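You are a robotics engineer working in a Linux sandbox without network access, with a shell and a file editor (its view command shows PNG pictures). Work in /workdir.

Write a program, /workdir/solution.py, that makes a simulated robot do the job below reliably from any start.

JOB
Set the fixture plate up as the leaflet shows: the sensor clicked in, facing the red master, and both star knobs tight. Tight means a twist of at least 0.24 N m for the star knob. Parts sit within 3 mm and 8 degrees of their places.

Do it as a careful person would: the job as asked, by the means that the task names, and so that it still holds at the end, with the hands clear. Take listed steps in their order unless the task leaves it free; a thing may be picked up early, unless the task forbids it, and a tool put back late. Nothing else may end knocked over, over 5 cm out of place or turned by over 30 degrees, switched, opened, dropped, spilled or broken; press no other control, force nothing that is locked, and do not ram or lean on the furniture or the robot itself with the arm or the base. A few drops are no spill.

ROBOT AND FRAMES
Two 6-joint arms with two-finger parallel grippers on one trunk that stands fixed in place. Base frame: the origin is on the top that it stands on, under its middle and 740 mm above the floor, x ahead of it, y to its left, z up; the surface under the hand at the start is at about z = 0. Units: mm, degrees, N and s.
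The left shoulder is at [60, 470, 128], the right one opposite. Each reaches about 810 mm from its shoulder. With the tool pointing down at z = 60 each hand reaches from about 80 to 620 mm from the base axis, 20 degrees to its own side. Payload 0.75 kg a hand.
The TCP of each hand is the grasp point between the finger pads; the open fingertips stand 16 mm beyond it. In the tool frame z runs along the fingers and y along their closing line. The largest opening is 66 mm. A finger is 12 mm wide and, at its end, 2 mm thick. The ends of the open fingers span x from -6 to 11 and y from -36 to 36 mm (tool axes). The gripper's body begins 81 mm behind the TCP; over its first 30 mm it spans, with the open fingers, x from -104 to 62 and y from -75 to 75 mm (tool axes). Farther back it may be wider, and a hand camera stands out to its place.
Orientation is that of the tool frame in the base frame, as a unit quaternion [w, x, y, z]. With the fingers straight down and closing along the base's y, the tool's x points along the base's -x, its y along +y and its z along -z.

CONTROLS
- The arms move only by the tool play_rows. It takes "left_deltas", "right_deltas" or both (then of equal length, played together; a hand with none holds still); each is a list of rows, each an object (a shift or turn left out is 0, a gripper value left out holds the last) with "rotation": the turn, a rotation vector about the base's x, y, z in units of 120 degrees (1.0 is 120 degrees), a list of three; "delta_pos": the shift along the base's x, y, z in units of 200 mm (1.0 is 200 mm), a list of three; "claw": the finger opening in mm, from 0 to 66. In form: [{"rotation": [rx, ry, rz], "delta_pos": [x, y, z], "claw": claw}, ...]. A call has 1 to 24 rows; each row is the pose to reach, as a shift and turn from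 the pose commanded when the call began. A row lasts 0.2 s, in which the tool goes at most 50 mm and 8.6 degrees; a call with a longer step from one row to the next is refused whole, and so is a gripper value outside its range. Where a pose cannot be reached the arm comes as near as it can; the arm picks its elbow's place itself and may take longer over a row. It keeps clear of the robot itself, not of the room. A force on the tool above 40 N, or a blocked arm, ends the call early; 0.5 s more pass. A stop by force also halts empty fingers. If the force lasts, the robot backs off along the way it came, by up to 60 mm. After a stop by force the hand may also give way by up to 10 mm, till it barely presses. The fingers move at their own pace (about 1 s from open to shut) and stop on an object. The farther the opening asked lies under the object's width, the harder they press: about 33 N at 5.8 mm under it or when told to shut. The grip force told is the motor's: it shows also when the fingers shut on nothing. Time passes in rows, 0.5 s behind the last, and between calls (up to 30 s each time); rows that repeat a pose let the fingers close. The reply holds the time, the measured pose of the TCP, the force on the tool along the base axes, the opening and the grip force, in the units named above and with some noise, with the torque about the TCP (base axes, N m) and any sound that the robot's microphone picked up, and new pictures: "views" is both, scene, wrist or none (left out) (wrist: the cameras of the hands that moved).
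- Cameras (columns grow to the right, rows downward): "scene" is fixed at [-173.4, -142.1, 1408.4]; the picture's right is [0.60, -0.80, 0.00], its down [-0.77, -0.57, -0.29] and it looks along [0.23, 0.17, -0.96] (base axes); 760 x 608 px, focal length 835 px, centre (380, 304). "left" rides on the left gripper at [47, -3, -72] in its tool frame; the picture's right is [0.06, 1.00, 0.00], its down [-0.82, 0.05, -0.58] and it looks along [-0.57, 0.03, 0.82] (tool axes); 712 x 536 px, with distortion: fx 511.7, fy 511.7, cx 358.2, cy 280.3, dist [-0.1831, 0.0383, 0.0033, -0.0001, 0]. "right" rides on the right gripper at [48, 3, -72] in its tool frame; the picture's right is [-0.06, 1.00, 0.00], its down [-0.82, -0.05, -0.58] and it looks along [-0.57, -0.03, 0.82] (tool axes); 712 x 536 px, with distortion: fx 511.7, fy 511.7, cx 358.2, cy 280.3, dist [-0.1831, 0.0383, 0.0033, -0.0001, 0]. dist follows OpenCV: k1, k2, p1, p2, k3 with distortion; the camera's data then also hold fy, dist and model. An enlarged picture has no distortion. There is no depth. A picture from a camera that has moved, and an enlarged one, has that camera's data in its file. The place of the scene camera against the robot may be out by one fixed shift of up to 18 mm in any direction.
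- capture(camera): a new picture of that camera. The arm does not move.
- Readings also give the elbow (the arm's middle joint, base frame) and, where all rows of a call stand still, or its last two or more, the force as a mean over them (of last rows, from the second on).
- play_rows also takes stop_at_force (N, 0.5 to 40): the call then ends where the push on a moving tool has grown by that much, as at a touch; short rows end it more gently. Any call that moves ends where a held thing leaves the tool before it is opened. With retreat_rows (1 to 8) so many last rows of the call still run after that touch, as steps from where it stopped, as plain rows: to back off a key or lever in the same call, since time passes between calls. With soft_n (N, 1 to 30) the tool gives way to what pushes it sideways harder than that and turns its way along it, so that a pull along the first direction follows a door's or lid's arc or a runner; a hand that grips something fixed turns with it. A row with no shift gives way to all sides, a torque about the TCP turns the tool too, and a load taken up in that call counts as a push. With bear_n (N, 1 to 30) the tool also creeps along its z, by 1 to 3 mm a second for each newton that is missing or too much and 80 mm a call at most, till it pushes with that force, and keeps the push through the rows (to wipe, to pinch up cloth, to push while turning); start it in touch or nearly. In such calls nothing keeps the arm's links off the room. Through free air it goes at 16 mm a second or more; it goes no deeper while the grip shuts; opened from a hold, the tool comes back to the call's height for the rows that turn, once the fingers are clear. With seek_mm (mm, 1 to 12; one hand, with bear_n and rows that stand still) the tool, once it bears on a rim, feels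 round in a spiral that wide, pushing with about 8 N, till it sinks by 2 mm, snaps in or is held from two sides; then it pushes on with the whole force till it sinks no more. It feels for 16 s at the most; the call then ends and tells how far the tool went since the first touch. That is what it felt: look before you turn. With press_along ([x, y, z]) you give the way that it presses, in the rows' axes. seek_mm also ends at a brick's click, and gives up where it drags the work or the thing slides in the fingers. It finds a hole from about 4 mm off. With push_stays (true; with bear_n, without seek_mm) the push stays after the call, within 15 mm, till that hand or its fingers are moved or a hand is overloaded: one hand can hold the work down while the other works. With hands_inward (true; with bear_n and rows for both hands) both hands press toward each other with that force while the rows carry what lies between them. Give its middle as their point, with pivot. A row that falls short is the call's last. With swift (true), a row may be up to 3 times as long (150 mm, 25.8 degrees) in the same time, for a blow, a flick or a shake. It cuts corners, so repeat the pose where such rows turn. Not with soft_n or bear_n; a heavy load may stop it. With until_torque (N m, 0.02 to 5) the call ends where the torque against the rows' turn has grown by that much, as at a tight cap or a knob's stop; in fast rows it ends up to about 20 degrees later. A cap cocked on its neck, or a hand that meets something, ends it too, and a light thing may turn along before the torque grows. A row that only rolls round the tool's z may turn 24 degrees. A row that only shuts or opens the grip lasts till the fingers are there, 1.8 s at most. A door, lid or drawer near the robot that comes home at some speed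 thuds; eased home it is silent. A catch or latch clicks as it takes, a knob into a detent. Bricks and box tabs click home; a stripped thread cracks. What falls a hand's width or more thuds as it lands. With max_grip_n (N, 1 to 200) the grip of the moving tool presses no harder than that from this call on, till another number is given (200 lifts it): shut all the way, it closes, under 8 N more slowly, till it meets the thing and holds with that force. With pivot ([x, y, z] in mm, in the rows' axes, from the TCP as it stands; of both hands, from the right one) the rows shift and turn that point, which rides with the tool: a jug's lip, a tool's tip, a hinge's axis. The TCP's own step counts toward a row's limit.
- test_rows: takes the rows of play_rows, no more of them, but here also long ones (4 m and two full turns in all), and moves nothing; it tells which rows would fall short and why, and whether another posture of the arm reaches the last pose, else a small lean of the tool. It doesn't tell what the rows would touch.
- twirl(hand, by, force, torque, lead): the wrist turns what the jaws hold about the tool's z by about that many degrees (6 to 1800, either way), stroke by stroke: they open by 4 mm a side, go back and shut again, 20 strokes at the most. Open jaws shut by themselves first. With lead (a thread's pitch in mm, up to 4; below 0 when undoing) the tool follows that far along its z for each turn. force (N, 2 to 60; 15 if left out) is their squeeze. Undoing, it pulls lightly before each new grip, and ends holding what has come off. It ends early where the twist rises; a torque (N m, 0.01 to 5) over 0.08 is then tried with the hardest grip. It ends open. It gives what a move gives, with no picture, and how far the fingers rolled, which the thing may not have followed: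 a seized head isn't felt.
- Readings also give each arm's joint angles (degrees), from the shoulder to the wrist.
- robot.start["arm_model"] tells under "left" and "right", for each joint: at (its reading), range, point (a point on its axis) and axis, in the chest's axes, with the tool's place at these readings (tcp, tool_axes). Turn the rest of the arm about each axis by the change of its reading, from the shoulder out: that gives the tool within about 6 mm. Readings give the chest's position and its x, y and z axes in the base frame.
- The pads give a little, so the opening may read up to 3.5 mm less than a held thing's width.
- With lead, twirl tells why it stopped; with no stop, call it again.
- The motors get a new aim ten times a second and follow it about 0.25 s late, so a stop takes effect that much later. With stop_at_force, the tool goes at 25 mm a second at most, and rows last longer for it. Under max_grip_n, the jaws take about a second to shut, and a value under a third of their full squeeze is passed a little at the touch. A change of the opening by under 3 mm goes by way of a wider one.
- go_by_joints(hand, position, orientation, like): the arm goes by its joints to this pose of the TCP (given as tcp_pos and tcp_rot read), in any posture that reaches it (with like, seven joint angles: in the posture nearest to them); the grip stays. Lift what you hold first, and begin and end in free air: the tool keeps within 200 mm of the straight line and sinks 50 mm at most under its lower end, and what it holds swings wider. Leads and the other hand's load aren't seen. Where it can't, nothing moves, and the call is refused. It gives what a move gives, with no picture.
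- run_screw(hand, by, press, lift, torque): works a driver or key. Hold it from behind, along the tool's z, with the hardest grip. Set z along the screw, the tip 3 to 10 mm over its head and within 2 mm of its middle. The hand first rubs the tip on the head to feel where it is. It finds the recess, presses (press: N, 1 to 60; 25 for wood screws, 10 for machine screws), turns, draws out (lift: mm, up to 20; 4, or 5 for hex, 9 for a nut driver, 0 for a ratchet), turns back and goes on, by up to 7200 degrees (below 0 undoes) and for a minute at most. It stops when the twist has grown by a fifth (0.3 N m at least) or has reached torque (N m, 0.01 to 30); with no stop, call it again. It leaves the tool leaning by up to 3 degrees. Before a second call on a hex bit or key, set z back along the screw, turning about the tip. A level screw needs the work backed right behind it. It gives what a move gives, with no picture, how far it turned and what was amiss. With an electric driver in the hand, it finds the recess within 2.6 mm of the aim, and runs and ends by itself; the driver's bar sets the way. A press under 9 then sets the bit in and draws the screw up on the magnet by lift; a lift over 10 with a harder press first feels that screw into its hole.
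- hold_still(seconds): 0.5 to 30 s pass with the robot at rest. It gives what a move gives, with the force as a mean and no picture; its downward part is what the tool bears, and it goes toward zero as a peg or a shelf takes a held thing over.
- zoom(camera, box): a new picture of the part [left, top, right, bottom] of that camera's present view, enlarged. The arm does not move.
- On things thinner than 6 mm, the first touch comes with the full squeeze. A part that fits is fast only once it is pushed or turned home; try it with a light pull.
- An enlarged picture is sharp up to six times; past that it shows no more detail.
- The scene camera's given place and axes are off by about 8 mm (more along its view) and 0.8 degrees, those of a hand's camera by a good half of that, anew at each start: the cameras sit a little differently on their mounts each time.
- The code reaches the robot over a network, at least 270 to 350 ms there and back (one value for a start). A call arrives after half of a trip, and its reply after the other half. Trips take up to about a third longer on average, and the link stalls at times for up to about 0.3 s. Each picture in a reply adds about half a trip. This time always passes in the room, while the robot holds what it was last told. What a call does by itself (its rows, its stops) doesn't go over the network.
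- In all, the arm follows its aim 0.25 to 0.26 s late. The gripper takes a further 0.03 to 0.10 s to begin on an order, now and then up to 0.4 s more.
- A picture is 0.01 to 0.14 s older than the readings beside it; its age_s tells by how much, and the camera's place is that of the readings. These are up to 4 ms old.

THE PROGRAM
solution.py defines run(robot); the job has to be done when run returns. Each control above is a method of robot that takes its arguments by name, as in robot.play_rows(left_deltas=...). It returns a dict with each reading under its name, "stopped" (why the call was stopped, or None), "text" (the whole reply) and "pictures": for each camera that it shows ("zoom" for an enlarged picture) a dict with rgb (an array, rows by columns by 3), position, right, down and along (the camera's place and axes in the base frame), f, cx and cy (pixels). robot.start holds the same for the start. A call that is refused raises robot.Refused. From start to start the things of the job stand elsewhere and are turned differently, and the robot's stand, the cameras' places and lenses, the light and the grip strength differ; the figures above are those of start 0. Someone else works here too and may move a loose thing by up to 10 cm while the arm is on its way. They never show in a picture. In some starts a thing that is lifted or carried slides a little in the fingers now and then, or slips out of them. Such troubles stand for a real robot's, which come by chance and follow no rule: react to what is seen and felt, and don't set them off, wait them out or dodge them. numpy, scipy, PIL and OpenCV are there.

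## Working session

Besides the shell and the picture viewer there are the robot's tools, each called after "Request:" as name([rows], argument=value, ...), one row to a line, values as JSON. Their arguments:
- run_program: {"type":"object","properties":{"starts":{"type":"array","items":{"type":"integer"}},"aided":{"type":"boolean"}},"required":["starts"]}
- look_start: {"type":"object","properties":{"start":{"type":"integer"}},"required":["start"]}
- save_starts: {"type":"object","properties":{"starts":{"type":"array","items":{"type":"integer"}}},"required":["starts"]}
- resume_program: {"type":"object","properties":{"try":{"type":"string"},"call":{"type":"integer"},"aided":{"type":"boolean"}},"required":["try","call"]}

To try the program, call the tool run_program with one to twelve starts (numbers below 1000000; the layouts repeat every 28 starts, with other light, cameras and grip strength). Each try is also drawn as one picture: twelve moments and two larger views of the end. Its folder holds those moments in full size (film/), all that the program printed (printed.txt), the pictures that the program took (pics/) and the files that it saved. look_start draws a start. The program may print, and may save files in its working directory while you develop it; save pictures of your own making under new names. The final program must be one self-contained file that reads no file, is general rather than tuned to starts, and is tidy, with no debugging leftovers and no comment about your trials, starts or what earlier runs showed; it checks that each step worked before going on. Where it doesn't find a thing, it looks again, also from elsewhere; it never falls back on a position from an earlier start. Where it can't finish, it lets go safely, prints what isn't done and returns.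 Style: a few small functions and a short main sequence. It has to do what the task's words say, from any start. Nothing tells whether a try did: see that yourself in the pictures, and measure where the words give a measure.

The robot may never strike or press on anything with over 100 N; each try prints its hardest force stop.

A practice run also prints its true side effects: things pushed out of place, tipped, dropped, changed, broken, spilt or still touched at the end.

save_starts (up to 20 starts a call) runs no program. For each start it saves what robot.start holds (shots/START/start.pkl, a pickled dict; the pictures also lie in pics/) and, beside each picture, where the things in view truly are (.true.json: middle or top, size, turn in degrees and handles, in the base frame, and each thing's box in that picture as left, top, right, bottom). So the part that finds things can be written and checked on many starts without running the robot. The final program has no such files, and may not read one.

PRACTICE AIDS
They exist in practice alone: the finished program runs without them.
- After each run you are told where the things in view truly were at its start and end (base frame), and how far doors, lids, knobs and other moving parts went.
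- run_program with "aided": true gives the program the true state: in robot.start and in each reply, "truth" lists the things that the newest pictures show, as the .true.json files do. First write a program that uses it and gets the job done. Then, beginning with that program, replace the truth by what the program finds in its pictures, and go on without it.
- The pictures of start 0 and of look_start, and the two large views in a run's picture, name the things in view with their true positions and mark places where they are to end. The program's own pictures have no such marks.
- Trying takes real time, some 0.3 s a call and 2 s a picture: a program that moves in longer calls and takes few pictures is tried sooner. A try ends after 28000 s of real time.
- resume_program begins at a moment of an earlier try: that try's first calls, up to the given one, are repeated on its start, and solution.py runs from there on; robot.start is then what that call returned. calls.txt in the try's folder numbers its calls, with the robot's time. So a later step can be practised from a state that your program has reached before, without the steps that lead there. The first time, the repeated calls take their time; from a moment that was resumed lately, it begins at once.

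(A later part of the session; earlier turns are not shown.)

```bash
cd /workdir && cat src/a_core.py src/b_kin.py src/d_parts.py src/m_zclose.py
```

```text
"""Sets up the housing fixture plate as its leaflet shows.

Lengths are in mm and angles in degrees. A pose is a 4 x 4 matrix in the base frame.
"""
import functools
import itertools
from dataclasses import dataclass

import cv2
import numpy as np
from scipy.linalg import block_diag
from scipy.optimize import least_squares
from scipy.spatial import ConvexHull
from scipy.spatial.transform import Rotation

X, Y, Z = np.eye(3)
UP = Z
HANDS = ("left", "right")


class Trouble(Exception):
    """A step did not work; the message says what was seen or felt."""


class Impossible(Exception):
    """The job cannot go on; the message says why."""


# ---------------------------------------------------------------- poses

def shift(x=0.0, y=0.0, z=0.0):
    x, y, z = np.broadcast_arrays(x, y, z)
    out = np.tile(np.eye(4), x.shape + (1, 1))
    out[..., :3, 3] = np.stack([x, y, z], -1)
    return out


def turn(axis, degrees):
    i, j = {"x": (1, 2), "y": (2, 0), "z": (0, 1)}[axis]
    angle = np.radians(degrees)
    out = np.tile(np.eye(4), np.shape(angle) + (1, 1))
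    out[..., i, i] = out[..., j, j] = np.cos(angle)
    out[..., j, i], out[..., i, j] = np.sin(angle), -np.sin(angle)
    return out


def pose(position, rotation_vector=(0, 0, 0)):
    out = shift(*position)
    out[:3, :3] = Rotation.from_rotvec(rotation_vector, degrees=True).as_matrix()
    return out


def turn_onto(direction, goal):
    return pose((0, 0, 0), Rotation.align_vectors([goal], [direction])[0].as_rotvec(degrees=True))


def inverse(frame):
    return np.linalg.inv(frame)


def apply(frame, points):
    return points @ np.swapaxes(frame[..., :3, :3], -1, -2) + (
        frame[..., None, :3, 3] if frame.ndim > 2 else frame[:3, 3])


def norm(vectors):
    return np.linalg.norm(vectors, axis=-1)


def unit(vectors):
    return vectors / (norm(vectors)[..., None] + 1e-12)


def difference(goal, frame):
    """The shift and the turn, in base axes, that take frame to goal."""
    spin = Rotation.from_matrix(goal[:3, :3] @ frame[:3, :3].T).as_rotvec(degrees=True)
    return goal[:3, 3] - frame[:3, 3], spin


def moved(frame, by=(0, 0, 0), spin=(0, 0, 0)):
    """The frame shifted and turned about its own origin, in base axes."""
    out = pose(frame[:3, 3] + by, spin)
    out[:3, :3] = out[:3, :3] @ frame[:3, :3]
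    return out


def raised(frame, height):
    return shift(z=height) @ frame


def wrap(angle, period=360.0):
    return (angle + period / 2) % period - period / 2


def heading(frame):
    return np.degrees(np.arctan2(frame[..., 1, 0], frame[..., 0, 0]))


def lean(frame):
    """The angle between the frame's z and the vertical."""
    return np.degrees(np.arccos(np.clip(frame[..., 2, 2], -1, 1)))


TOOL_DOWN = turn("y", 180)


# ---------------------------------------------------------------- kinematics

UPPER_ARM, FOREARM, WRIST_TO_TCP = np.array([59.55, 300.0]), 300.0, 199.8
JOINT_LOW = np.array([-170, -95, 32, -160, 15, -168])
JOINT_HIGH = np.array([170, 65, 165, 160, 120, 168])
EASY_ELBOW = 52  # with a straighter elbow, the arm's lag can take its aim out of reach
# Spread of an arm's errors: joint zeros, camera shift, camera turn, foot shift, links, skew of axes, foot tilt.
ERROR_SPREAD = np.r_[1.5, 1, 1, 3, 3, 3, [4] * 3, [0.45] * 3, [2] * 3, [0.7] * 2, [0.1] * 4, [0.3] * 2]
NO_ERRORS = np.zeros(len(ERROR_SPREAD))


def chain(shoulder, joints, errors=NO_ERRORS):
    """The frames of the elbow, the wrist and the tool at these joint angles."""
    q = np.moveaxis(joints + errors[:6], -1, 0)
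    foot, links, skew, tilt = np.split(errors[12:], [3, 5, 9])
    elbow = (shift(*(shoulder + foot)) @ turn("x", tilt[0]) @ turn("y", tilt[1]) @ turn("z", q[0])
             @ turn("x", skew[0]) @ turn("y", q[1]) @ shift(UPPER_ARM[0], 0, UPPER_ARM[1] + links[0]))
    wrist = elbow @ turn("x", skew[1]) @ turn("y", q[2]) @ shift(z=FOREARM + links[1])
    tool = (wrist @ turn("z", q[3]) @ turn("x", skew[2]) @ turn("y", q[4]) @ turn("x", skew[3])
            @ turn("z", q[5]) @ shift(z=WRIST_TO_TCP))
    return elbow, wrist, tool


def solve_joints(shoulder, tool):
    """The joint angles, elbow up, of an arm without errors. Too far a pose gives a straight arm."""
    wrist = tool[..., :3, 3] - WRIST_TO_TCP * tool[..., :3, 2] - shoulder
    out, upper = norm(wrist[..., :2]), norm(UPPER_ARM)
    crank = np.arctan2(*UPPER_ARM)
    bend = np.arccos(np.clip((norm(wrist) ** 2 - upper ** 2 - FOREARM ** 2) / (2 * upper * FOREARM), -1, 1))
    rise = np.arctan2(out, wrist[..., 2]) - np.arctan2(FOREARM * np.sin(bend), upper + FOREARM * np.cos(bend))
    q1, q2, q3 = np.degrees([np.arctan2(wrist[..., 1], wrist[..., 0]), rise - crank, bend + crank])
    rest = turn("y", -q2 - q3) @ turn("z", -q1) @ tool
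    q4, q5, q6 = np.degrees([np.arctan2(rest[..., 1, 2], rest[..., 0, 2]),
                             np.arccos(np.clip(rest[..., 2, 2], -1, 1)),
                             np.arctan2(rest[..., 2, 1], -rest[..., 2, 0])])
    return np.stack([q1, q2, q3, q4, q5, q6], -1)


def joint_room(joints):
    """How many degrees the nearest joint is from its limit."""
    return np.minimum(joints - JOINT_LOW, JOINT_HIGH - joints).min(-1)


def read_pose(reply, hand):
    w, x, y, z = reply[hand + "_tcp_rot"]
    return pose(reply[hand + "_tcp_pos"], Rotation.from_quat([x, y, z, w]).as_rotvec(degrees=True))


def camera_pose(picture):
    axes = Rotation.from_matrix(np.array([picture["right"], picture["down"], picture["along"]]).T)
    return pose(picture["position"], axes.as_rotvec(degrees=True))


# ---------------------------------------------------------------- the parts

@dataclass(eq=False)
class Kind:
    """A kind of part. Its frame is the one that it has on the plate, with the origin on its seat."""
    name: str
    shape: Shape
    colours: str  # its main colour, then others that show on it
    undersides: list  # directions that can point down when it rests on the table
    grips: list = ()  # where the fingers can take it: middle, closing direction, width, cost
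    entry: float = 12  # how far over its seat it begins to go in
    turns: int = 1  # how many turns about its z leave it looking the same
    flip: np.ndarray = None  # a turn end for end that leaves it looking the same
    twin: np.ndarray = None  # a turn that leaves it looking nearly the same
    plain: list = ()  # points of its main colour, where its twin has another

    def symmetries(self):
        turns = turn("z", np.arange(self.turns) * 360 / self.turns)
        return turns if self.flip is None else np.vstack([turns, self.flip @ turns])

    def rests(self):
        """Its poses on the table with its middle over the origin, upright first."""
        normals, out = ConvexHull(self.shape.corners).equations[:, :3], []
        for side in self.undersides:
            face = normals[(normals @ side).argmax()]
            frame = turn_onto(side if self.turns == ROUND else face, -UP)
            middle = apply(frame, self.shape.middle)
            out.append(shift(-middle[0], -middle[1], -apply(frame, self.shape.corners)[:, 2].min()) @ frame)
        return np.array(out)

    def rest_like(self, where):
        """The exact pose on the table that comes close to this one, or None."""
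        if self.turns == ROUND and 10 < lean(where) < 170:
            where = where @ turn("z", np.degrees(np.arctan2(-where[2, 1], -where[2, 0])))
        for same, rest in itertools.product(where @ self.symmetries, self.rests):
            middle, height = apply(same, self.shape.middle), apply(rest, self.shape.middle)[2]
            if same[2, :3] @ rest[2, :3] > np.cos(np.radians(6)) and abs(middle[2] - height) < 3.5:
                return shift(*middle[:2]) @ turn("z", heading(same @ inverse(rest))) @ rest
        return None

    def settled(self, where):
        rest = self.rest_like(where)
        return where if rest is None else rest


ROUND = 24


def stem(end, base, chamfer):
    """A peg of 8 mm from height base to its chamfered end."""
    return turned((4, base), (4, end + chamfer * np.sign(base - end)), (2.75, end))


def locator(name, colour, web):
    solids = [box(-12, 1, -12, 22, 0, 21), box(1, 22, -12, 1, 0, 21),
              np.vstack([oblong(-12, 1, -12, 9.5, 21), oblong(-12, -1.5, -12, 9.5, 24)]),
              np.vstack([oblong(-1.5, 9.5, -12, 1, 21), oblong(-1.5, 9.5, -12, -1.5, 24)])]
    grips = [((5, -5.5, 11), X, 34, 0), ((-5.5, 5, 11), Y, 34, 0), ((-4, -4, 12), Z, 24, 1)]
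    if web:
        solids.append(np.vstack([prism([(1, 1), (side, 1), (1, side)], 0, top) for side, top in ((13, 17), (11, 20))]))
    along_leg = 20 if web else 13
    grips += [((-5.5, along_leg, 12), X, 13, along_leg / 3), ((along_leg, -5.5, 12), Y, 13, along_leg / 3)]
    holes = [ring(3.2, z, x, y)[::way] for x, y in ((15, -5.5), (-5.5, 15)) for z, way in ((21, 1), (0, -1))]
    return Kind(name, Shape([Solid(corners) for corners in solids], holes), colour, [-Z, Z, -X, -Y, X + Y], grips,
                entry=11, twin=pose((0, 0, 24), 180 * unit(X + Y)))


PIN = Kind("rest pin", Shape([Solid(turned((8, 0), (8, 11), (7.3, 12))), Solid(stem(-12, 0, 1.3))]),
           "brass", [-Z, Z, X], [((0, 0, 6), Y, 16, 0), ((0, 0, 9), Y, 16, 1), ((0, 0, -6), Y, 8, 1)], turns=ROUND)
POST = Kind("heel post",
            Shape([Solid(turned((8.3, 0), (9, 1.2), (9, 30.8), (8.3, 32))), Solid(stem(-11, 0, 2)),
                   Solid(stem(43, 32, 2))]),
            "light dark", [-Z, X], [((0, 0, 18), Y, 18, 0), ((0, 0, 26), Y, 18, 1)],
            turns=ROUND, flip=shift(z=32) @ turn("y", 180))
ORANGE = locator("orange corner locator", "orange", web=True)
BLUE = locator("blue corner locator", "blue", web=False)
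HOLDER = Kind("sensor holder",
              Shape([Solid(box(-12, 12, -25, 25, 0, 16, 2)), Solid(box(8.5, 11.5, -14, 14, 16, 27.3))],
                    [ring(3.3, z, 0, y)[::way] for y in (19, -19) for z, way in ((16, 1), (0, -1))]
                    + [oblong(-6.9, 6.9, -12.4, 12.4, 16)]),
              "dark light", [-Z, X, -X, Y, -Y, Z - X / 2], [((0, 0, 9), X, 24, 0), ((0, 0, 9), Y, 50, 0.5)],
              entry=11, twin=turn("z", 180))
SENSOR = Kind("sensor",
              Shape([Solid(box(-6.5, 6.5, -12, 12, 0, 33.2, 1)), Solid(turned((4, 33.2), (4, 40.6), (3.4, 41.2))),
                     Solid(box(-2, 2, -10, -6, 33.2, 34.4))],
                    [np.array([(-6.5, 8, 13), (-6.5, -8, 13), (-6.5, -8, 25), (-6.5, 8, 25)])]),
              "green light dark red orange", [-Z, X, -X, Y, -Y],
              [((0, 0, 26), Y, 24, 0), ((0, 0, 18), Y, 24, 0), ((0, 0, 28), X, 13, 1), ((3, 0, 27), Y, 24, 1),
               ((-3, 0, 27), Y, 24, 1)],
              twin=turn("z", 180), plain=[(0, 8, 33.6), (6.7, 3, 19), (6.7, -3, 19)])
MASTER = Kind("master",
              Shape([Solid(prism([(-40, 40), (-40, -51), (-36, -55), (36, -55), (40, -51), (40, 51), (36, 55),
                                  (-25, 55)], 0, 19.6)),
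                     Solid(turned((8, 19.6), (8, 32))), Solid(turned((14, 32), (14, 50), (12, 52)))],
                    [oblong(-34, -22.5, -23, 23, 19.6)], step=3),
              "red orange dark light", [-Z],
              [((0, 0, 42), turn("z", angle)[:3, 0], 28, 0) for angle in range(0, 180, 15)], twin=turn("z", 180))
STRAP = Kind("clamp strap",
             Shape([Solid(prism([(-40, -9), (-38, -11), (16, -11), (36, -6), (36, 6), (16, 11), (-38, 11), (-40, 9)],
                                0, 11.9))],
                   [ring(4.6, z, x)[::way] for x in (0, -30) for z, way in ((11.9, 1), (0, -1))]),
             "dark light", [-Z, Y],
             [((-8, 0, 8), Y, 22, 0), ((-25, 0, 8), Y, 22, 1), ((8, 0, 8), Y, 22, 1), ((-15, 0, 6), Z, 12, 1)], entry=20)
LOBE = prism([*ring(3.5, x=12.5, sides=12)[[-2, -1, 0, 1, 2], :2], (10.75, 6.2), (6, 3), (6, -3), (10.75, -6.2)], 12.3, 24)
KNOB = Kind("star knob",
            Shape([Solid(turned((8.5, 0), (8.5, 12.3))), Solid(turned((12.8, 12.3), (12.8, 24)))]
                  + [Solid(apply(turn("z", angle), LOBE)) for angle in range(0, 360, 60)], [ring(7, 25.3)]),
            "dark red light", [-Z, Z, Y], [((0, 0, 19), Y, 28, 0), ((0, 0, 6), Y, 17, 2)], entry=8, turns=6)
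RACK = Kind("pin rack", Shape([Solid(box(-100, 100, -22, 22, 0, 17, 2))], step=4), "light dark", [-Z], turns=2)
KINDS_BY_CLARITY = [RACK, MASTER, ORANGE, BLUE, SENSOR, PIN, STRAP, HOLDER, KNOB, POST]
LEAFLET = Shape([Solid(np.vstack([oblong(-6, 193, -212, 212), oblong(147, 193, -212, 212, 265)]))], step=10)

# The leaflet's steps: what goes where on the plate.
STEPS = [
    [(PIN, shift(x, y)) for x, y in ((24, 42), (-24, 42), (0, -42))],
    [(ORANGE, shift(-41.5, 56.5) @ turn("z", 270))]
    + [(BLUE, shift(41.5 * x, 56.5 * y) @ turn("z", yaw)) for x, y, yaw in ((-1, -1, 0), (1, -1, 90), (1, 1, 180))],
    [(HOLDER, shift(62))],
    [(SENSOR, shift(62, 0, 5))],
    [(POST, shift(0, y)) for y in (102, -102)],
    [(MASTER, shift(z=12))],
    [(STRAP, shift(0, 72 * side, 32) @ turn("z", -90 * side)) for side in (1, -1)],
    [(KNOB, shift(0, y, 44)) for y in (72, -72)],
]


# ---------------------------------------------------------------- measuring from close by

CLOSE_UP = (20, 12, 8, 5, 3, 2, 2)  # pixels within which edges are sought, round by round
SURE = 0.37  # the score from which a fit is believed


def fit_close(shape, start, strays, view, spread, **options):
    """Fits a shape in a close view, and from the stray poses as well unless that is clearly right."""
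    fits = [fit_edges(shape, start, [view], spread, CLOSE_UP, **options)]
    if fits[0].score < 0.6:
        fits += [fit_edges(shape, stray, [view], spread, CLOSE_UP, **options) for stray in strays]
    return max(fits, key=lambda fit: fit.score + 0.04 * (fit is fits[0]))


def sight(room, move):
    """Measures the part that is to be taken. It has to lie about as the move was planned for."""
    part, kind, view = move.part, move.part.kind, move.arm.look()
    spread = [3, 3, 3, 6, 6, 6] if kind.rest_like(part.pose) is None else [3, 3, 1, 1, 1, 4]
    near = room.near(part.pose, [part])
    fit = fit_close(kind.shape, part.pose, [moved(part.pose, by) for by in ring(6, sides=6)], view, spread,
                    blockers=near)
    for where in look_alikes(kind, fit.pose):
        other = fit_edges(kind.shape, where, [view], spread, CLOSE_UP, blockers=near)
        if likeness(kind, other, [view]) > likeness(kind, fit, [view]) + 0.03:
            fit = other
    if fit.score < SURE:
        part.lose()
        raise Trouble(f"the {kind.name} is not seen where it was")
    part.pose = fit.pose
    if np.greater(mismatch(kind, fit.pose, move.start), (9, 10)).any():
        part.pose = kind.settled(fit.pose)
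        raise Trouble(f"the {kind.name} lies otherwise than it seemed")


def measure_load(arm, view):
    """Measures how the part sits between the fingers; it may have slid or swung there."""
    load, axes = arm.load, arm.tool[:3, :3]
    strays = [arm.tool @ shift(x, 0, z) @ turn("y", swing) @ load.in_hand
              for x, z, swing in itertools.product((-4, 0, 4), (0, 4, 8), (-15, 0, 15))]
    fit = fit_close(load.part.kind.shape, arm.tool @ load.in_hand, strays, view, [2, 0.4, 1.5, 0.7, 3, 0.7], axes=axes)
    if fit.score < SURE - 0.07:
        raise Trouble(f"the {load.part.kind.name} does not sit in the fingers as it was taken")
    load.in_hand = inverse(arm.tool) @ fit.pose


@functools.lru_cache(maxsize=2)
def assembly(seated):
    """The plate with these parts on it, as one shape."""
    solids = [Solid(apply(part.seat, solid.corners)) for part in seated for solid in part.kind.shape.solids]
    marks = [apply(part.seat, mark) for part in seated for mark in part.kind.shape.marks]
    return Shape(PLATE.solids + solids, PLATE.marks + marks, step=3)


def plate_in(room, view):
    """The plate's pose as this close view has it, which makes up for what is left of the arm's errors."""
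    seated, arm = tuple(part for part in room.parts if part.seat is not None), view.arm
    hiding = [(shape, at) for shape, at in room.near(room.plate, seated) if shape is not PLATE]
    if arm.load:
        hiding.append((arm.load.part.kind.shape, arm.tool @ arm.load.in_hand))
    fit = fit_close(assembly(seated), room.plate, [moved(room.plate, by) for by in ring(4, sides=4)], view,
                    [1.5, 1.5, 0.7, 0.2, 0.2, 0.3], blockers=hiding)
    return fit.pose if fit.score > 0.3 else room.plate


def is_in_place(kind, where, place):
    if kind is KNOB:
        place = place @ turn("z", heading(where) - heading(place))
    return np.less(mismatch(kind, where, place), (2.8, 6)).all()


def is_on_stud(knob, place):
    return norm(knob.pose[:2, 3] - place[:2, 3]) < 3 and lean(knob.pose) < 8 and knob.pose[2, 3] > place[2, 3] - 3


def check_seated(room, move):
    """Looks whether the part that was let go sits in its seat."""
    part, kind, view = move.part, move.part.kind, move.arm.look()
    place = plate_in(room, view) @ inverse(room.plate) @ move.end
    fit = fit_close(kind.shape, place, settlings(kind, raised(place, 5)), view, [1.5, 1.5, 3, 2, 2, 2],
                    blockers=room.near(move.end, [part]))
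    if fit.score < SURE or not is_in_place(kind, fit.pose, place):
        part.lose()
        raise Trouble(f"the {kind.name} is not seen in its seat")


def check_step(room):
    """Looks over the plate. A part that no longer shows in its seat counts as missing."""
    views = survey(room, [], apply(room.plate, grid((-60, -110), (70, 110), 15, 20).reshape(-1, 3)), 2)
    for part in room.parts:
        if part.seat is not None and not part.fast and views:
            fit = fit_edges(part.kind.shape, part.pose, views, [1, 1, 1, 1, 1, 1], (4, 3, 2, 1.5),
                            blockers=room.near(part.pose, [part]), slack=1.0)
            if fit.samples > 80 and fit.score < 0.25:
                part.lose()
                assembly.cache_clear()
                raise Trouble(f"a {part.kind.name} is no longer seen in its seat")
```

```bash
cd /workdir && cat dev/trace.py dev/lg.sh dev/t_state.py dev/build.sh; cat src/d_models.py | cut -c1-200
```

```text
import pickle,time,re,traceback,sys
np.set_printoptions(precision=1,suppress=True,linewidth=200)
class T_: log=None;n=0;ctx=[];room=None;clock=0;calls=0;goal=None;views=[]
def _f(a):
    if isinstance(a,np.ndarray):return '['+' '.join(f'{x:.1f}' for x in a.ravel())+']'
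    if isinstance(a,float):return f'{a:.2f}'
    if isinstance(a,str) and '\n' in a:return ' | '.join(l for l in a.split('\n') if not re.match(r'(left_|right_|chest|clock|(left|right) joints allow)',l))
    return str(a)
def save_view(view,items=()):
    T_.n+=1;cv2.imwrite(f'v{T_.n:03d}.png',np.ascontiguousarray(view.rgb[...,::-1]))
    pickle.dump(dict(pose=view.pose,f=view.f,centre=view.centre,blind=cv2.imencode('.png',view.blind)[1],wood=view.arm.wood,tool=view.arm.tool,opening=view.opening,
        items=[(next((k.name for k in KINDS_BY_CLARITY if k.shape is sh),'plate'),T) for sh,T in items]),open(f'v{T_.n:03d}.pkl','wb'))
    return T_.n
def log(*a,view=None,items=()):
    if T_.log is None:T_.log=open('log.txt','w')
    s=' '.join(map(_f,a))
    if view is not None:s+=f' #{save_view(view,items)}'
    print(s,file=T_.log,flush=True)
def safely(f_,/,*a,**k):
    try:f_(*a,**k)
    except Exception as e:log('TRACE ERROR',repr(e))
def wrapf(name,before=None,after=None,owner=None):
    f=getattr(owner,name) if owner else globals()[name]
    def g(*a,**k):
        T_.ctx.append(name)
        try:
            if before:safely(before,*a,**k)
            r=f(*a,**k)
            if after:safely(after,r,*a,**k)
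            return r
        finally:T_.ctx.pop()
    setattr(owner,name,g) if owner else globals().__setitem__(name,g)
def state(room):
    seats=[s for st in STEPS for k,s in st]
    return dict(plate=room.plate,errors=[a.errors for a in room.arms],wood=[a.wood for a in room.arms],joints=[a.joints for a in room.arms],leaf=next((at for sh,at in room.fixed if sh is LEAFLET),None),
        parts=[(p.kind.name,p.pose,None if p.seat is None else next(i for i,s in enumerate(seats) if s is p.seat)) for p in room.parts])
def dump(room,views,name):
    pickle.dump(dict(state(room),start=dict(room.arms[0].robot.start),
      views=[dict(jpg=cv2.imencode('.png',v.rgb)[1],hand=v.arm.hand,joints=v.joints,opening=v.opening,f=v.f,centre=v.centre,border=cv2.imencode('.png',v.border)[1]) for v in views]),open(name,'wb'))
def _call(r,arm,control,**k):
    T_.clock=r.get('clock',0);T_.calls+=1;force=np.array(r[arm.hand+'_contact_force']);c=T_.ctx[-2] if len(T_.ctx)>1 else ''
    opts={a:b for a,b in k.items() if not a.endswith('deltas') and a not in('press_along','views','hand')}
    rel=difference(arm.tool,T_.goal) if T_.goal is not None else ()
    if opts or r['stopped'] or 'heard' in r['text'] or 'out of reach' in r['text']:log(' ',round(T_.clock),control,opts,*rel,'F',force,'w',arm.width,'q6',arm.joints[5],r['stopped'],r['text'])
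wrapf('call',after=_call,owner=Arm)
def _pr(r,arm,readings,*a,**k):
    if not k:
        by,spin=difference(arm.read,readings[-1])
        if norm(by)>30 or norm(spin)>6:log('  short',by,spin,arm.joints,r['text'])
wrapf('play_readings',after=_pr,owner=Arm)
def _fc(r,shape,start,strays,view,*a,**k):
    c=T_.ctx[-2];at=T_.goal if c=='plate_in' and T_.goal is not None else start@shift(*shape.middle)
    log(' ',c,r.score,r.samples,*difference(r.pose@inverse(start)@at,at),view=view,items=[(shape,r.pose)])
wrapf('fit_close',after=_fc)
def _fe(r,shape,start,views,*a,**k):
    c=T_.ctx[-2] if len(T_.ctx)>1 else ''
    if c=='sight':log('   alike',r.score)
    if c=='find_where_lost':log('   lost?',r.score,r.samples)
    if c=='check_step':T_.chk.append(f'{r.score:.2f}/{r.samples}')
wrapf('fit_edges',after=_fe)
def _cs(*a):T_.chk=[]
wrapf('check_step',before=_cs,after=lambda r,*a:log('check',*T_.chk))
for n in('sight','measure_load','plate_in','check_seated'):wrapf(n)
def _co(room,m):
    T_.goal=None;log('==',round(T_.clock),m.part.kind.name,m.arm.hand,'final' if m.final else 'STOP',m.cost,m.start[:3,3],round(lean(m.start)),'>',m.end[:3,3],round(lean(m.end)),'tilt',round(180-lean(m.start@m.hold)),round(180-lean(m.end@m.hold)),'w',m.width)
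wrapf('carry_out',before=_co)
def _lu(r,*a):T_.goal=r
def _lu0(room,m):T_.goal=m.end@m.hold
wrapf('line_up',before=_lu0,after=_lu)
wrapf('creep',after=lambda r,arm,goal,*a,**k:log('  creep',*difference(arm.tool,goal)))
wrapf('take',after=lambda r,room,m:log('  took',m.arm.width,m.arm.load.width))
wrapf('may_go_to',after=lambda r,a,T,o:log('  may',r,round(180-lean(T)),round(heading(T)),T[:3,3],o),owner=Arm);wrapf('start_thread');wrapf('tighten');wrapf('find_where_lost');wrapf('bend_elbow',after=lambda r,a:log('bent',a.joints),owner=Arm);wrapf('put_aside',before=lambda *a:log('put_aside'))
T_.ni=0;T_.ns=0
def _id0(room,views,cells):
    T_.ni+=1;T_.miss=room.missing();T_.t=time.process_time();dump(room,views,'views.pkl' if T_.ni==1 else f'views{T_.ni}.pkl')
def _id(r,room,views,cells):
    log('identify',T_.ni,round(T_.clock),len(views),'views',round(time.process_time()-T_.t),'s',*[p.kind.name.split()[-1]+(' NONE' if p.pose is None else f'{_f(p.middle)}{lean(p.pose):.0f}') for p in T_.miss])
wrapf('identify',before=_id0,after=_id)
def _bm(room,*a):
    T_.ns+=1;pickle.dump(state(room),open(f's{T_.ns:02d}.pkl','wb'))
wrapf('best_move',before=_bm)
_print=print
def print(*a,**k):
    if 'file' not in k:log('!!',round(T_.clock),*a)
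    _print(*a,**k)
_run=run
def run(robot):
    t=time.time()
    try:_run(robot)
    except Exception:log(traceback.format_exc().replace('\n','\r'));raise
    finally:log('end',round(T_.clock),'s sim',T_.calls,'calls',round(time.time()-t),'s real',round(time.process_time()),'cpu')
#!/bin/bash
# lg.sh run from to [width]: log lines between two sim times
awk -v a=$2 -v b=$3 '/^==|^!!/{t=$2} /^  [0-9]+ /{t=$1} t+0>=a && t+0<=b' /workdir/runs/$1/log.txt | grep -vE "alike|  may True" | sed "s/; the commanded pose is now the measured one//g; s/stops so far.*//; s/play_rows //; s/ None $//; s/'//g; s/stopped in row [0-9]* ([a-z]* hand): //g; s/the [a-z]* tool went since.*//" | cut -c1-${4:-170}
exec(open('/workdir/dev/fake.py').read())
def state(run,f):
    D=pickle.load(open(f'/workdir/runs/{run}/views.pkl','rb'));S=pickle.load(open(f,'rb'));room=Room(Fake(D['start']));room.plate=S['plate'];NAME={k.name:k for k in KINDS_BY_CLARITY};seats=[s for st in STEPS for k,s in st]
    for a,e,w,q in zip(room.arms,S['errors'],S['wood'],S['joints']):a.errors=e;a.wood=w;a.joints=q;a.read=chain(a.shoulder,q)[2]
    room.parts=[Part(NAME[n],T,None if i is None else seats[i]) for n,T,i in S['parts']]
    room.fixed=[(PLATE,room.plate)]+([] if S['leaf'] is None else [(LEAFLET,S['leaf'])])
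    return room
#!/bin/bash
cd /workdir; cat src/*.py "$@" > solution.py; python3 -c "import solution"


# ---------------------------------------------------------------- the robot and the plate

PAD_MIDDLE = 2.5  # along the tool's x


@functools.lru_cache(maxsize=None)
def fingers(opening):
    one = np.vstack([oblong(-2, 8.5, 0, 1.5, 16), oblong(-21, 27, 4.5, 25, -38), oblong(-27, 27, 4.5, 25, -48),
                     oblong(-21, 21, 5, 25, -75)]) + [0, opening / 2, 0]
    return Shape([Solid(one), Solid(one * [1, -1, 1])], step=10)


GRIPPER_BODY = Shape([Solid(box(-33, 33, -77, 77, -103, -70)), Solid(box(33, 63, -14, 14, -98, -70)),
                      Solid(box(-106, -33, -26, 26, -142, -84)), Solid(box(-33, 33, -42, 42, -235, -103))], step=50)
ARM_FOOT = Shape([Solid(box(-102, 102, -102, 102, 0, 5, 59)), Solid(turned((66, 5), (66, 170), sides=12)),
                  Solid(box(-215, -66, -65, 65, 0, 80))], step=50)
TRUNK = Shape([Solid(turned((47, 0), (47, 50), sides=12)), Solid(turned((30, 50), (30, 800), sides=12))], step=50)
# Where things may stand, as long as the table has not been looked over.
UNSEEN = Shape([Solid(box(-100, 900, -900, 900, 0, 95)),
                Solid(np.vstack([oblong(400, 900, -500, 500), oblong(600, 900, -500, 500, 290)]))], step=500)

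PLATE_TOP, DOWEL_HEIGHT, STUD_HEIGHT = 32.0, 11.0, 52.0
BUSHINGS = np.array([(x, y, 0.0) for x in (-24, 0, 24) for y in (42, -42)] + [(0, 102, 0), (0, -102, 0)])
DOWELS = [(a * x, b * y) for x, y in ((26.5, 62), (47, 41.5)) for a in (1, -1) for b in (1, -1)] + [(62, 19), (62, -19)]
PLATE = Shape(
    [Solid(box(-64, 78, -120, 120, -17, 0, 4)), Solid(box(-70, 82, -138, 138, -PLATE_TOP, -17, 8))]
    + [Solid(turned((4, 0), (4, STUD_HEIGHT - 1.2), (2.8, STUD_HEIGHT), y=y, sides=12)) for y in (72, -72)]
    + [Solid(turned((3, 0), (3, DOWEL_HEIGHT - 1.4), (1.6, DOWEL_HEIGHT), x=x, y=y, sides=8)) for x, y in DOWELS],
    [ring(6.1, 0, x, y) for x, y, _ in BUSHINGS], step=5)
PLATE_FACE = Shape(PLATE.solids[:1], step=50)
```

```bash
cd /workdir && grep -nE "^(==|!!)" runs/023_start85/log.txt | cut -c1-170 | head -90
```

```text
2:== 274 rest pin left final 3.19 [299.4 237.3 12.0] 0 > [273.3 -55.6 32.0] 0 tilt 8 8 w 16
20:== 386 rest pin left final 4.22 [308.0 116.9 12.0] 0 > [321.3 -55.6 32.0] 0 tilt 8 8 w 16
31:!! 436 Step 1: the left arm was stopped: stopped in row 6 (left hand): the force on the tool passed its limit at 40 N (the readings are from after the stop); the comma
32:== 436 rest pin right final 3.69 [322.5 -57.6 30.2] 1 > [297.4 -139.6 32.0] 0 tilt 1 0 w 16
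34:!! 449 Step 1: the left arm was stopped: stopped in row 3 (left hand): the force on the tool passed its limit at 47 N (the readings are from after the stop); the comma
35:== 449 rest pin right final 3.69 [322.5 -57.6 30.2] 1 > [297.4 -139.6 32.0] 0 tilt 1 0 w 16
37:!! 462 Step 1: the left arm was stopped: stopped in row 3 (left hand): the force on the tool passed its limit at 40 N (the readings are from after the stop); the comma
38:== 462 rest pin right final 3.69 [322.5 -57.6 30.2] 1 > [297.4 -139.6 32.0] 0 tilt 1 0 w 16
40:!! 476 Step 1: the left arm was stopped: stopped in row 3 (left hand): the force on the tool passed its limit at 40 N (the readings are from after the stop); the comma
41:== 476 rest pin right final 3.69 [322.5 -57.6 30.2] 1 > [297.4 -139.6 32.0] 0 tilt 1 0 w 16
53:== 536 rest pin left final 6.70 [309.4 154.6 12.0] 0 > [321.3 -55.6 32.0] 0 tilt 8 8 w 16
64:!! 596 Step 1: the left arm was stopped: stopped in row 6 (left hand): the force on the tool passed its limit at 40 N (the readings are from after the stop); the comma
66:== 617 orange corner locator left final 1.12 [349.6 209.8 0.0] 0 > [255.7 -41.2 32.0] 0 tilt 0 0 w 34
103:== 666 blue corner locator right final 2.21 [157.9 -47.7 0.0] 0 > [338.9 -154.0 32.0] 0 tilt 15 15 w 34
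117:== 732 blue corner locator left final 3.40 [431.8 168.1 0.0] 0 > [338.7 -41.0 32.0] 0 tilt 15 15 w 34
132:== 815 blue corner locator left final 7.80 [175.6 298.6 0.0] 0 > [255.9 -154.2 32.0] 0 tilt 22 22 w 13
147:!! 852 Step 2: the left arm finds no way to [ 250. -135.   87.].
151:== 867 blue corner locator right final 4.37 [322.8 103.7 3.5] 0 > [255.9 -154.2 32.0] 0 tilt 15 15 w 34
167:== 939 sensor holder left final 5.30 [246.6 369.8 0.0] 0 > [359.3 -97.5 32.0] 0 tilt 30 30 w 24
180:!! 967 Step 3: the left arm finds no way to [359. -90.  86.].
184:== 985 sensor holder left final 5.30 [320.5 109.1 0.0] 0 > [359.3 -97.5 32.0] 0 tilt 30 30 w 24
197:!! 1018 Step 3: the left arm finds no way to [359. -91.  85.].
201:== 1037 sensor holder left final 5.30 [321.0 109.1 0.0] 0 > [359.3 -97.5 32.0] 0 tilt 30 30 w 24
214:!! 1067 Step 3: the left arm finds no way to [359. -89.  86.].
218:== 1085 sensor holder left final 5.30 [320.6 108.8 0.0] 0 > [359.3 -97.5 32.0] 0 tilt 30 30 w 24
231:!! 1112 Step 3: the left arm finds no way to [359. -89.  87.].
235:== 1132 sensor holder left final 5.30 [320.5 108.3 0.0] 0 > [359.3 -97.5 32.0] 0 tilt 30 30 w 24
248:!! 1159 Step 3: the left arm finds no way to [359. -90.  87.].
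252:== 1180 sensor holder left final 5.30 [320.5 108.9 0.0] 0 > [359.3 -97.5 32.0] 0 tilt 30 30 w 24
265:!! 1212 Step 3: the left arm finds no way to [359. -90.  87.].
269:== 1231 sensor holder left final 5.30 [320.8 108.0 0.0] 0 > [359.3 -97.5 32.0] 0 tilt 30 30 w 24
282:!! 1258 Step 3: the left arm finds no way to [359. -90.  88.].
286:== 1278 sensor holder left final 5.30 [319.8 109.9 0.0] 0 > [359.3 -97.5 32.0] 0 tilt 30 30 w 24
299:!! 1306 Step 3: the left arm finds no way to [359. -90.  86.].
303:== 1329 sensor holder left final 5.30 [320.9 109.1 0.0] 0 > [359.3 -97.5 32.0] 0 tilt 30 30 w 24
316:!! 1360 Step 3: the left arm finds no way to [359. -90.  86.].
317:!! 1360 Stopped: too much has gone wrong.
323:!! 1390 Not done: sensor holder, sensor, heel post, heel post, master, clamp strap, clamp strap, star knob, star knob.
```

```bash
cd /workdir && grep -nE "^(==|!!)" runs/023_start86/log.txt | cut -c1-170 | head -30; echo; grep -nE "^(==|!!)" runs/023_start84/log.txt | cut -c1-170 | tail -32
```

```text
4:== 275 rest pin right final 2.42 [212.3 27.0 12.0] 0 > [298.5 -37.8 32.0] 0 tilt 0 0 w 16
16:== 354 rest pin left final 2.83 [308.9 358.1 12.0] 0 > [321.6 46.4 32.0] 0 tilt 0 0 w 16
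28:== 401 rest pin left final 2.83 [269.7 405.6 12.0] 0 > [273.6 45.9 32.0] 0 tilt 0 0 w 16
60:== 459 orange corner locator left STOP 15.37 [108.7 365.4 0.0] 0 > [166.5 -52.7 0.0] 0 tilt 15 15 w 13
68:!! 501 Step 2: the orange corner locator does not sit in the fingers as it was taken.
70:!! 501 Step 2: the left arm finds no way to [ 53. 113.  48.].
72:!! 501 Step 2: the left arm finds no way to [ 53. 113.  48.].
74:!! 501 Step 2: the left arm finds no way to [ 53. 113.  48.].
76:!! 501 Step 2: the left arm finds no way to [ 53. 113.  48.].
78:!! 501 Step 2: the left arm finds no way to [ 53. 113.  48.].
80:!! 501 Step 2: the left arm finds no way to [ 53. 113.  48.].
82:!! 501 Step 2: the left arm finds no way to [ 53. 113.  48.].
84:!! 501 Step 2: the left arm finds no way to [ 53. 113.  48.].
86:!! 501 Step 2: the left arm finds no way to [ 53. 113.  48.].
88:!! 501 Step 2: the left arm finds no way to [ 53. 113.  48.].
90:!! 501 Step 2: the left arm finds no way to [ 53. 113.  48.].
92:!! 501 Step 2: the left arm finds no way to [ 53. 113.  48.].
94:!! 501 Step 2: the left arm finds no way to [ 53. 113.  48.].
96:!! 501 Step 2: the left arm finds no way to [ 53. 113.  48.].
98:!! 501 Step 2: the left arm finds no way to [ 53. 113.  48.].
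100:!! 501 Step 2: the left arm finds no way to [ 53. 113.  48.].
101:!! 501 Stopped: too much has gone wrong.
103:!! 501 Clearing the hands: the left arm finds no way to [ 53. 113.  48.].
104:!! 532 Not done: orange corner locator, blue corner locator, blue corner locator, blue corner locator, sensor holder, sensor, heel post, heel post, master, clamp stra

92:== 755 blue corner locator right final 1.70 [446.0 -41.5 0.0] 0 > [348.6 -61.9 32.0] 0 tilt 8 8 w 34
150:== 841 sensor holder left STOP 10.18 [235.4 495.4 0.0] 0 > [120.0 0.0 0.0] 0 tilt 8 8 w 50
166:== 901 sensor holder left final 3.52 [119.4 -0.8 0.0] 0 > [369.7 -5.6 32.0] 0 tilt 8 8 w 24
182:== 966 sensor left final 1.87 [269.8 428.6 -7.0] 1 > [369.7 -5.6 37.0] 0 tilt 8 8 w 24
199:== 1054 heel post left final 0.05 [225.4 58.0 11.0] 0 > [308.8 97.1 32.0] 0 tilt 0 0 w 18
212:== 1100 heel post left final 1.93 [159.9 333.7 11.0] 0 > [306.6 -106.9 32.0] 0 tilt 22 22 w 18
225:== 1154 master right final 0.05 [225.3 -364.9 0.0] 0 > [307.7 -4.9 44.0] 0 tilt 0 0 w 28
240:== 1218 clamp strap right final 1.49 [203.1 -164.5 0.0] 0 > [306.9 -76.9 64.0] 0 tilt 0 0 w 22
256:== 1268 clamp strap right final 3.14 [99.9 -115.0 0.0] 0 > [308.5 67.1 64.0] 0 tilt 15 15 w 22
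265:!! 1286 Step 7: the clamp strap has left the right hand.
271:== 1307 clamp strap left final 2.42 [123.2 -61.3 0.0] 0 > [308.5 67.1 64.0] 0 tilt 0 0 w 22
288:== 1362 star knob right final 0.05 [273.0 -187.0 0.0] 0 > [306.9 -76.9 76.0] 0 tilt 0 0 w 28
318:== 1562 star knob right STOP 6.10 [484.8 -262.6 0.0] 0 > [110.0 0.0 0.0] 0 tilt 0 0 w 28
374:== 1606 star knob right STOP 6.10 [110.3 0.3 0.0] 0 > [110.0 0.0 0.0] 0 tilt 0 0 w 28
428:== 1660 star knob right STOP 6.10 [109.7 -2.4 0.0] 0 > [110.0 0.0 0.0] 0 tilt 0 0 w 28
484:== 1713 star knob right STOP 6.10 [109.9 1.3 0.0] 0 > [110.0 0.0 0.0] 0 tilt 0 0 w 28
541:== 1761 star knob right STOP 6.10 [110.5 0.2 0.0] 0 > [110.0 0.0 0.0] 0 tilt 0 0 w 28
598:== 1810 star knob right STOP 6.10 [109.7 -0.4 0.0] 0 > [110.0 0.0 0.0] 0 tilt 0 0 w 28
655:== 1862 star knob right STOP 6.10 [109.8 -0.6 0.0] 0 > [110.0 0.0 0.0] 0 tilt 0 0 w 28
711:== 1915 star knob right STOP 6.10 [109.9 0.8 0.0] 0 > [110.0 0.0 0.0] 0 tilt 0 0 w 28
765:== 1966 star knob right STOP 6.10 [110.7 2.3 0.0] 0 > [110.0 0.0 0.0] 0 tilt 0 0 w 28
821:== 2012 star knob right STOP 6.10 [110.0 0.7 0.0] 0 > [110.0 0.0 0.0] 0 tilt 0 0 w 28
877:== 2063 star knob right STOP 6.10 [110.2 0.5 0.0] 0 > [110.0 0.0 0.0] 0 tilt 0 0 w 28
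933:== 2115 star knob right STOP 6.10 [109.5 0.9 0.0] 0 > [110.0 0.0 0.0] 0 tilt 0 0 w 28
990:== 2162 star knob right STOP 6.10 [109.7 -0.0 0.0] 0 > [110.0 0.0 0.0] 0 tilt 0 0 w 28
1047:== 2210 star knob right STOP 6.10 [110.1 0.1 0.0] 0 > [110.0 0.0 0.0] 0 tilt 0 0 w 28
1103:== 2260 star knob right STOP 6.10 [110.2 0.7 0.0] 0 > [110.0 0.0 0.0] 0 tilt 0 0 w 28
1156:== 2310 star knob right STOP 6.10 [109.8 1.6 0.0] 0 > [110.0 0.0 0.0] 0 tilt 0 0 w 28
1213:== 2357 star knob right STOP 6.10 [109.5 -0.5 0.0] 0 > [110.0 0.0 0.0] 0 tilt 0 0 w 28
1269:== 2410 star knob right STOP 6.10 [110.6 1.8 0.0] 0 > [110.0 0.0 0.0] 0 tilt 0 0 w 28
1276:!! 2460 Stopped: too much has gone wrong.
1277:!! 2466 Not done: star knob.
```

```bash
cd /workdir && dev/lg.sh 023_start85 386 600 230; echo; dev/lg.sh 023_start85 815 990 260
```

```text
== 386 rest pin left final 4.22 [308.0 116.9 12.0] 0 > [321.3 -55.6 32.0] 0 tilt 8 8 w 16
  sight 0.63 62 [0.4 -0.5 -0.1] [-0.1 0.0 -0.1] #9
  sight 0.64 65 [0.2 -0.0 -0.5] [-0.0 -0.1 0.0] #10
  creep [0.3 -0.1 0.2] [0.0 -0.2 0.3]
  took 14.80 14.80
  measure_load 0.60 37 [0.3 -0.4 -0.1] [0.4 0.3 0.0] #11
  plate_in 0.57 197 [-0.0 0.0 0.5] [-0.0 0.1 0.0] #12
  creep [-0.3 0.2 -0.4] [0.2 0.2 0.0]
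  429 {bear_n: 4} [0.7 -0.8 0.1] [-0.5 -0.3 0.1] F [2.0 -2.7 2.3] w 14.80 q6 -1.63
  432 {bear_n: 12} [1.1 -1.6 -2.4] [-1.2 -0.7 0.2] F [0.1 1.1 13.4] w 14.80 q6 -1.74
  436 {} [-4.2 4.0 3.2] [0.6 0.2 -0.6] F [2.5 -6.3 1.1] w 24.80 q6 -1.02 the force on the tool passed its limit at 40 N (the readings are from after the stop) 
!! 436 Step 1: the left arm was stopped: the force on the tool passed its limit at 40 N (the readings are from after the stop).
== 436 rest pin right final 3.69 [322.5 -57.6 30.2] 1 > [297.4 -139.6 32.0] 0 tilt 1 0 w 16
  449 {} F [-1.0 2.6 -3.4] w 26.20 q6 1.51 the force on the tool passed its limit at 47 N (the readings are from after the stop) 
!! 449 Step 1: the left arm was stopped: the force on the tool passed its limit at 47 N (the readings are from after the stop).
== 449 rest pin right final 3.69 [322.5 -57.6 30.2] 1 > [297.4 -139.6 32.0] 0 tilt 1 0 w 16
  462 {} F [1.5 -4.3 1.7] w 23.40 q6 2.21 the force on the tool passed its limit at 40 N (the readings are from after the stop) 
!! 462 Step 1: the left arm was stopped: the force on the tool passed its limit at 40 N (the readings are from after the stop).
== 462 rest pin right final 3.69 [322.5 -57.6 30.2] 1 > [297.4 -139.6 32.0] 0 tilt 1 0 w 16
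  476 {} F [0.2 0.5 2.5] w 23.40 q6 3.81 the force on the tool passed its limit at 40 N (the readings are from after the stop) 
!! 476 Step 1: the left arm was stopped: the force on the tool passed its limit at 40 N (the readings are from after the stop).
== 476 rest pin right final 3.69 [322.5 -57.6 30.2] 1 > [297.4 -139.6 32.0] 0 tilt 1 0 w 16
  sight 0.71 51 [-1.4 1.9 1.6] [0.9 0.5 0.2] #13
  sight 0.72 62 [0.3 -0.2 0.5] [-0.4 -0.6 -0.5] #14
  creep [-0.2 0.5 -2.1] [-0.6 0.3 -0.1]
  took 14.40 14.40
  measure_load 0.64 34 [0.5 0.5 0.3] [0.3 0.0 0.0] #15
  plate_in 0.67 294 [0.2 0.3 0.3] [-0.1 0.1 -0.0] #16
  creep [-1.0 -0.6 -1.4] [0.3 -0.2 0.2]
  528 {bear_n: 4} [-0.4 -0.0 0.0] [0.2 0.0 0.2] F [-3.2 -3.6 9.9] w 14.40 q6 -20.39
  531 {bear_n: 12} [0.7 0.8 -0.1] [0.4 -0.1 0.2] F [-1.8 -3.8 13.0] w 14.40 q6 -20.47
  plate_in 0.72 354 [0.2 0.2 0.4] [-0.1 0.1 -0.0] #17
  check_seated 0.67 62 [0.3 0.2 0.3] [-0.7 -0.1 0.1] #18
== 536 rest pin left final 6.70 [309.4 154.6 12.0] 0 > [321.3 -55.6 32.0] 0 tilt 8 8 w 16
  sight 0.57 48 [0.0 -0.1 -0.2] [-0.1 -0.2 0.0] #19
  sight 0.59 48 [0.1 -0.2 -0.3] [-0.1 -0.5 0.0] #20
  creep [0.0 -0.4 -0.6] [-0.1 0.0 -0.0]
  took 14.10 14.10
  measure_load 0.56 27 [0.3 -0.3 0.2] [-0.7 -0.7 0.0] #21
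  plate_in 0.75 168 [0.2 -0.2 -0.2] [0.0 0.1 -0.0] #22
  creep [0.4 0.4 0.5] [0.1 -0.2 0.1]
  589 {bear_n: 4} [-0.2 0.4 0.1] [-0.4 -0.2 -0.1] F [-2.6 5.5 7.1] w 14.10 q6 162.71
  591 {bear_n: 12} [0.2 -0.1 -0.1] [-0.5 -0.3 0.2] F [-2.7 6.3 12.6] w 14.10 q6 162.42
  596 {} [-0.1 7.2 1.8] [1.3 0.5 -0.1] F [2.6 -6.3 1.7] w 24.20 q6 163.11 the force on the tool passed its limit at 40 N (the readings are from after the stop) 
!! 596 Step 1: the left arm was stopped: the force on the tool passed its limit at 40 N (the readings are from after the stop).
check 0.70/96 0.77/124 0.72/96

== 815 blue corner locator left final 7.80 [175.6 298.6 0.0] 0 > [255.9 -154.2 32.0] 0 tilt 22 22 w 13
  824 go_by_joints {position: [323.75724295104703, 26.122926458597405, 117.97422417335116], orientation: [-0.08605528091615924, 0.9951071151574447, -0.010037351823362859, 0.04749283691087482], like: [-62.91700249646314, 39.493826538315375, 0.0, 52.0, 9.4269673
bent [-63.1 40.1 52.4 9.5 94.8 118.7]
  sight 0.68 183 [0.5 1.5 0.0] [0.1 -0.1 0.0] #41
  sight 0.78 174 [-0.0 -0.2 -0.2] [-0.0 -0.0 0.1] #42
  creep [0.3 2.0 -2.4] [0.1 -0.1 0.6]
  took 11.80 11.80
  848 {} F [-0.1 4.8 -1.1] w 11.80 q6 4.60 None left hand out of reach, approached as far as the arm can: row 19 (row 19: joint 6 at its end (1 is at the shoulder); short by 4.0 mm and 3.0 degrees) | 
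  short [-7.7 43.3 -5.7] [9.3 -4.1 -23.4] [-80.3 0.9 111.3 17.0 65.4 4.6] left hand out of reach, approached as far as the arm can: row 19 (row 19: joint 6 at its end (1 is at the shoulder); short by 4.0 mm and 3.0 degrees) | 
  851 {} F [-0.8 4.4 -3.6] w 11.80 q6 4.92 None left hand out of reach, approached as far as the arm can: row 5 (row 5: joint 6 at its end (1 is at the shoulder); short by 7.0 mm and 4.0 degrees) | 
  short [-16.5 125.0 55.4] [14.8 -12.7 -80.2] [-79.9 0.9 83.8 14.2 90.0 4.9] left hand out of reach, approached as far as the arm can: row 5 (row 5: joint 6 at its end (1 is at the shoulder); short by 7.0 mm and 4.0 degrees) | 
  852 {} F [-1.2 6.2 -4.1] w 11.80 q6 8.70 None left hand out of reach, approached as far as the arm can: row 2 (row 2: joint 5 at its end (1 is at the shoulder); short by 21.0 mm and 1.0 degrees) | 
  short [-23.0 134.5 156.3] [13.1 -12.6 -138.3] [-80.0 6.4 63.8 14.8 104.5 8.7] left hand out of reach, approached as far as the arm can: row 2 (row 2: joint 5 at its end (1 is at the shoulder); short by 21.0 mm and 1.0 degrees) | 
!! 852 Step 2: the left arm finds no way to [ 250. -135.   87.].
put_aside
  creep [-0.3 0.4 0.9] [0.1 0.1 -0.0]
  864 {bear_n: 2} F [-0.4 1.4 5.5] w 11.80 q6 123.18
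== 867 blue corner locator right final 4.37 [322.8 103.7 3.5] 0 > [255.9 -154.2 32.0] 0 tilt 15 15 w 34
  878 {} F [-0.1 0.5 -4.1] w 33.80 q6 6.99 None left hand out of reach, approached as far as the arm can: row 18 (row 18: joint 4, 6 at its end (1 is at the shoulder); short by 8.0 mm and 5.0 degrees) | 
  sight 0.81 224 [0.4 -1.5 -3.7] [-0.2 -0.1 1.5] #43
  sight 0.78 219 [0.0 0.1 0.1] [0.0 0.1 -0.0] #44
  creep [0.3 1.6 2.8] [0.5 -0.2 -0.2]
  took 33.10 33.10
  measure_load 0.71 168 [-0.4 -0.4 0.1] [0.1 0.5 0.1] #45
  plate_in 0.63 365 [0.1 0.1 0.3] [-0.0 0.1 0.0] #46
  creep [-0.8 -0.6 -1.9] [-0.2 -0.5 0.1]
  920 {bear_n: 4} [0.6 0.2 -0.1] [-0.1 -0.3 0.0] F [-2.6 -1.8 8.7] w 33.10 q6 78.05
  923 {bear_n: 12} [0.5 0.3 -0.2] [-0.1 -0.4 0.0] F [-2.1 -2.5 11.5] w 33.10 q6 78.23
  plate_in 0.61 575 [0.2 -0.1 0.2] [-0.1 0.1 -0.0] #47
  check_seated 0.71 224 [0.5 0.3 -0.2] [0.0 -0.5 -0.1] #48
check 0.71/87 0.76/96 0.78/110 0.88/453 0.79/389 0.82/380 0.85/426
== 939 sensor holder left final 5.30 [246.6 369.8 0.0] 0 > [359.3 -97.5 32.0] 0 tilt 30 30 w 24
  sight 0.74 240 [-1.0 0.9 0.0] [0.2 0.1 0.1] #49
  sight 0.79 225 [0.1 -0.2 0.1] [0.1 0.1 0.0] #50
  creep [-0.2 0.3 0.1] [-0.1 -0.1 -0.0]
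  took 23.10 23.10
  964 {} F [-3.0 2.8 -1.2] w 23.10 q6 4.94 None left hand out of reach, approached as far as the arm can: row 3 (row 3: joint 4, 6 at its end (1 is at the shoulder); short by 15.0 mm and 5.0 degrees) | 
  short [-87.1 427.1 16.5] [7.5 -2.0 -132.9] [-37.6 3.0 115.5 6.3 87.5 4.9] left hand out of reach, approached as far as the arm can: row 3 (row 3: joint 4, 6 at its end (1 is at the shoulder); short by 15.0 mm and 5.0 degrees) | 
  966 {} F [-3.7 2.9 -1.0] w 23.10 q6 4.57 None left hand out of reach, approached as far as the arm can: row 1 (row 1: joint 4, 6 at its end (1 is at the shoulder); short by 28.0 mm and 7.0 degrees) | 
  short [-85.2 425.6 17.2] [7.8 -2.2 -132.5] [-37.6 3.2 115.0 6.3 87.5 4.6] left hand out of reach, approached as far as the arm can: row 1 (row 1: joint 4, 6 at its end (1 is at the shoulder); short by 28.0 mm and 7.0 degrees) | 
  967 {} F [-3.2 2.6 -1.6] w 23.10 q6 4.71 None left hand out of reach, approached as far as the arm can: row 1 (row 1: joint 4, 6 at its end (1 is at the shoulder); short by 24.0 mm and 7.0 degrees) | 
  short [-83.5 423.3 19.1] [7.7 -2.9 -132.3] [-37.6 3.2 114.4 6.0 87.6 4.7] left hand out of reach, approached as far as the arm can: row 1 (row 1: joint 4, 6 at its end (1 is at the shoulder); short by 24.0 mm and 7.0 degrees) | 
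!! 967 Step 3: the left arm finds no way to [359. -90.  86.].
put_aside
  creep [-0.2 0.1 -0.8] [-0.1 -0.2 -0.1]
  981 {bear_n: 2} F [0.2 -0.5 6.5] w 23.10 q6 86.65
== 985 sensor holder left final 5.30 [320.5 109.1 0.0] 0 > [359.3 -97.5 32.0] 0 tilt 30 30 w 24
  sight 0.78 240 [0.3 0.1 -0.2] [-0.5 0.2 -0.2] #51
  sight 0.77 225 [0.1 -0.2 -0.1] [-0.0 -0.1 0.0] #52
  creep [1.5 -0.9 -2.2] [0.4 0.2 0.1]
  took 23.40 23.40
```

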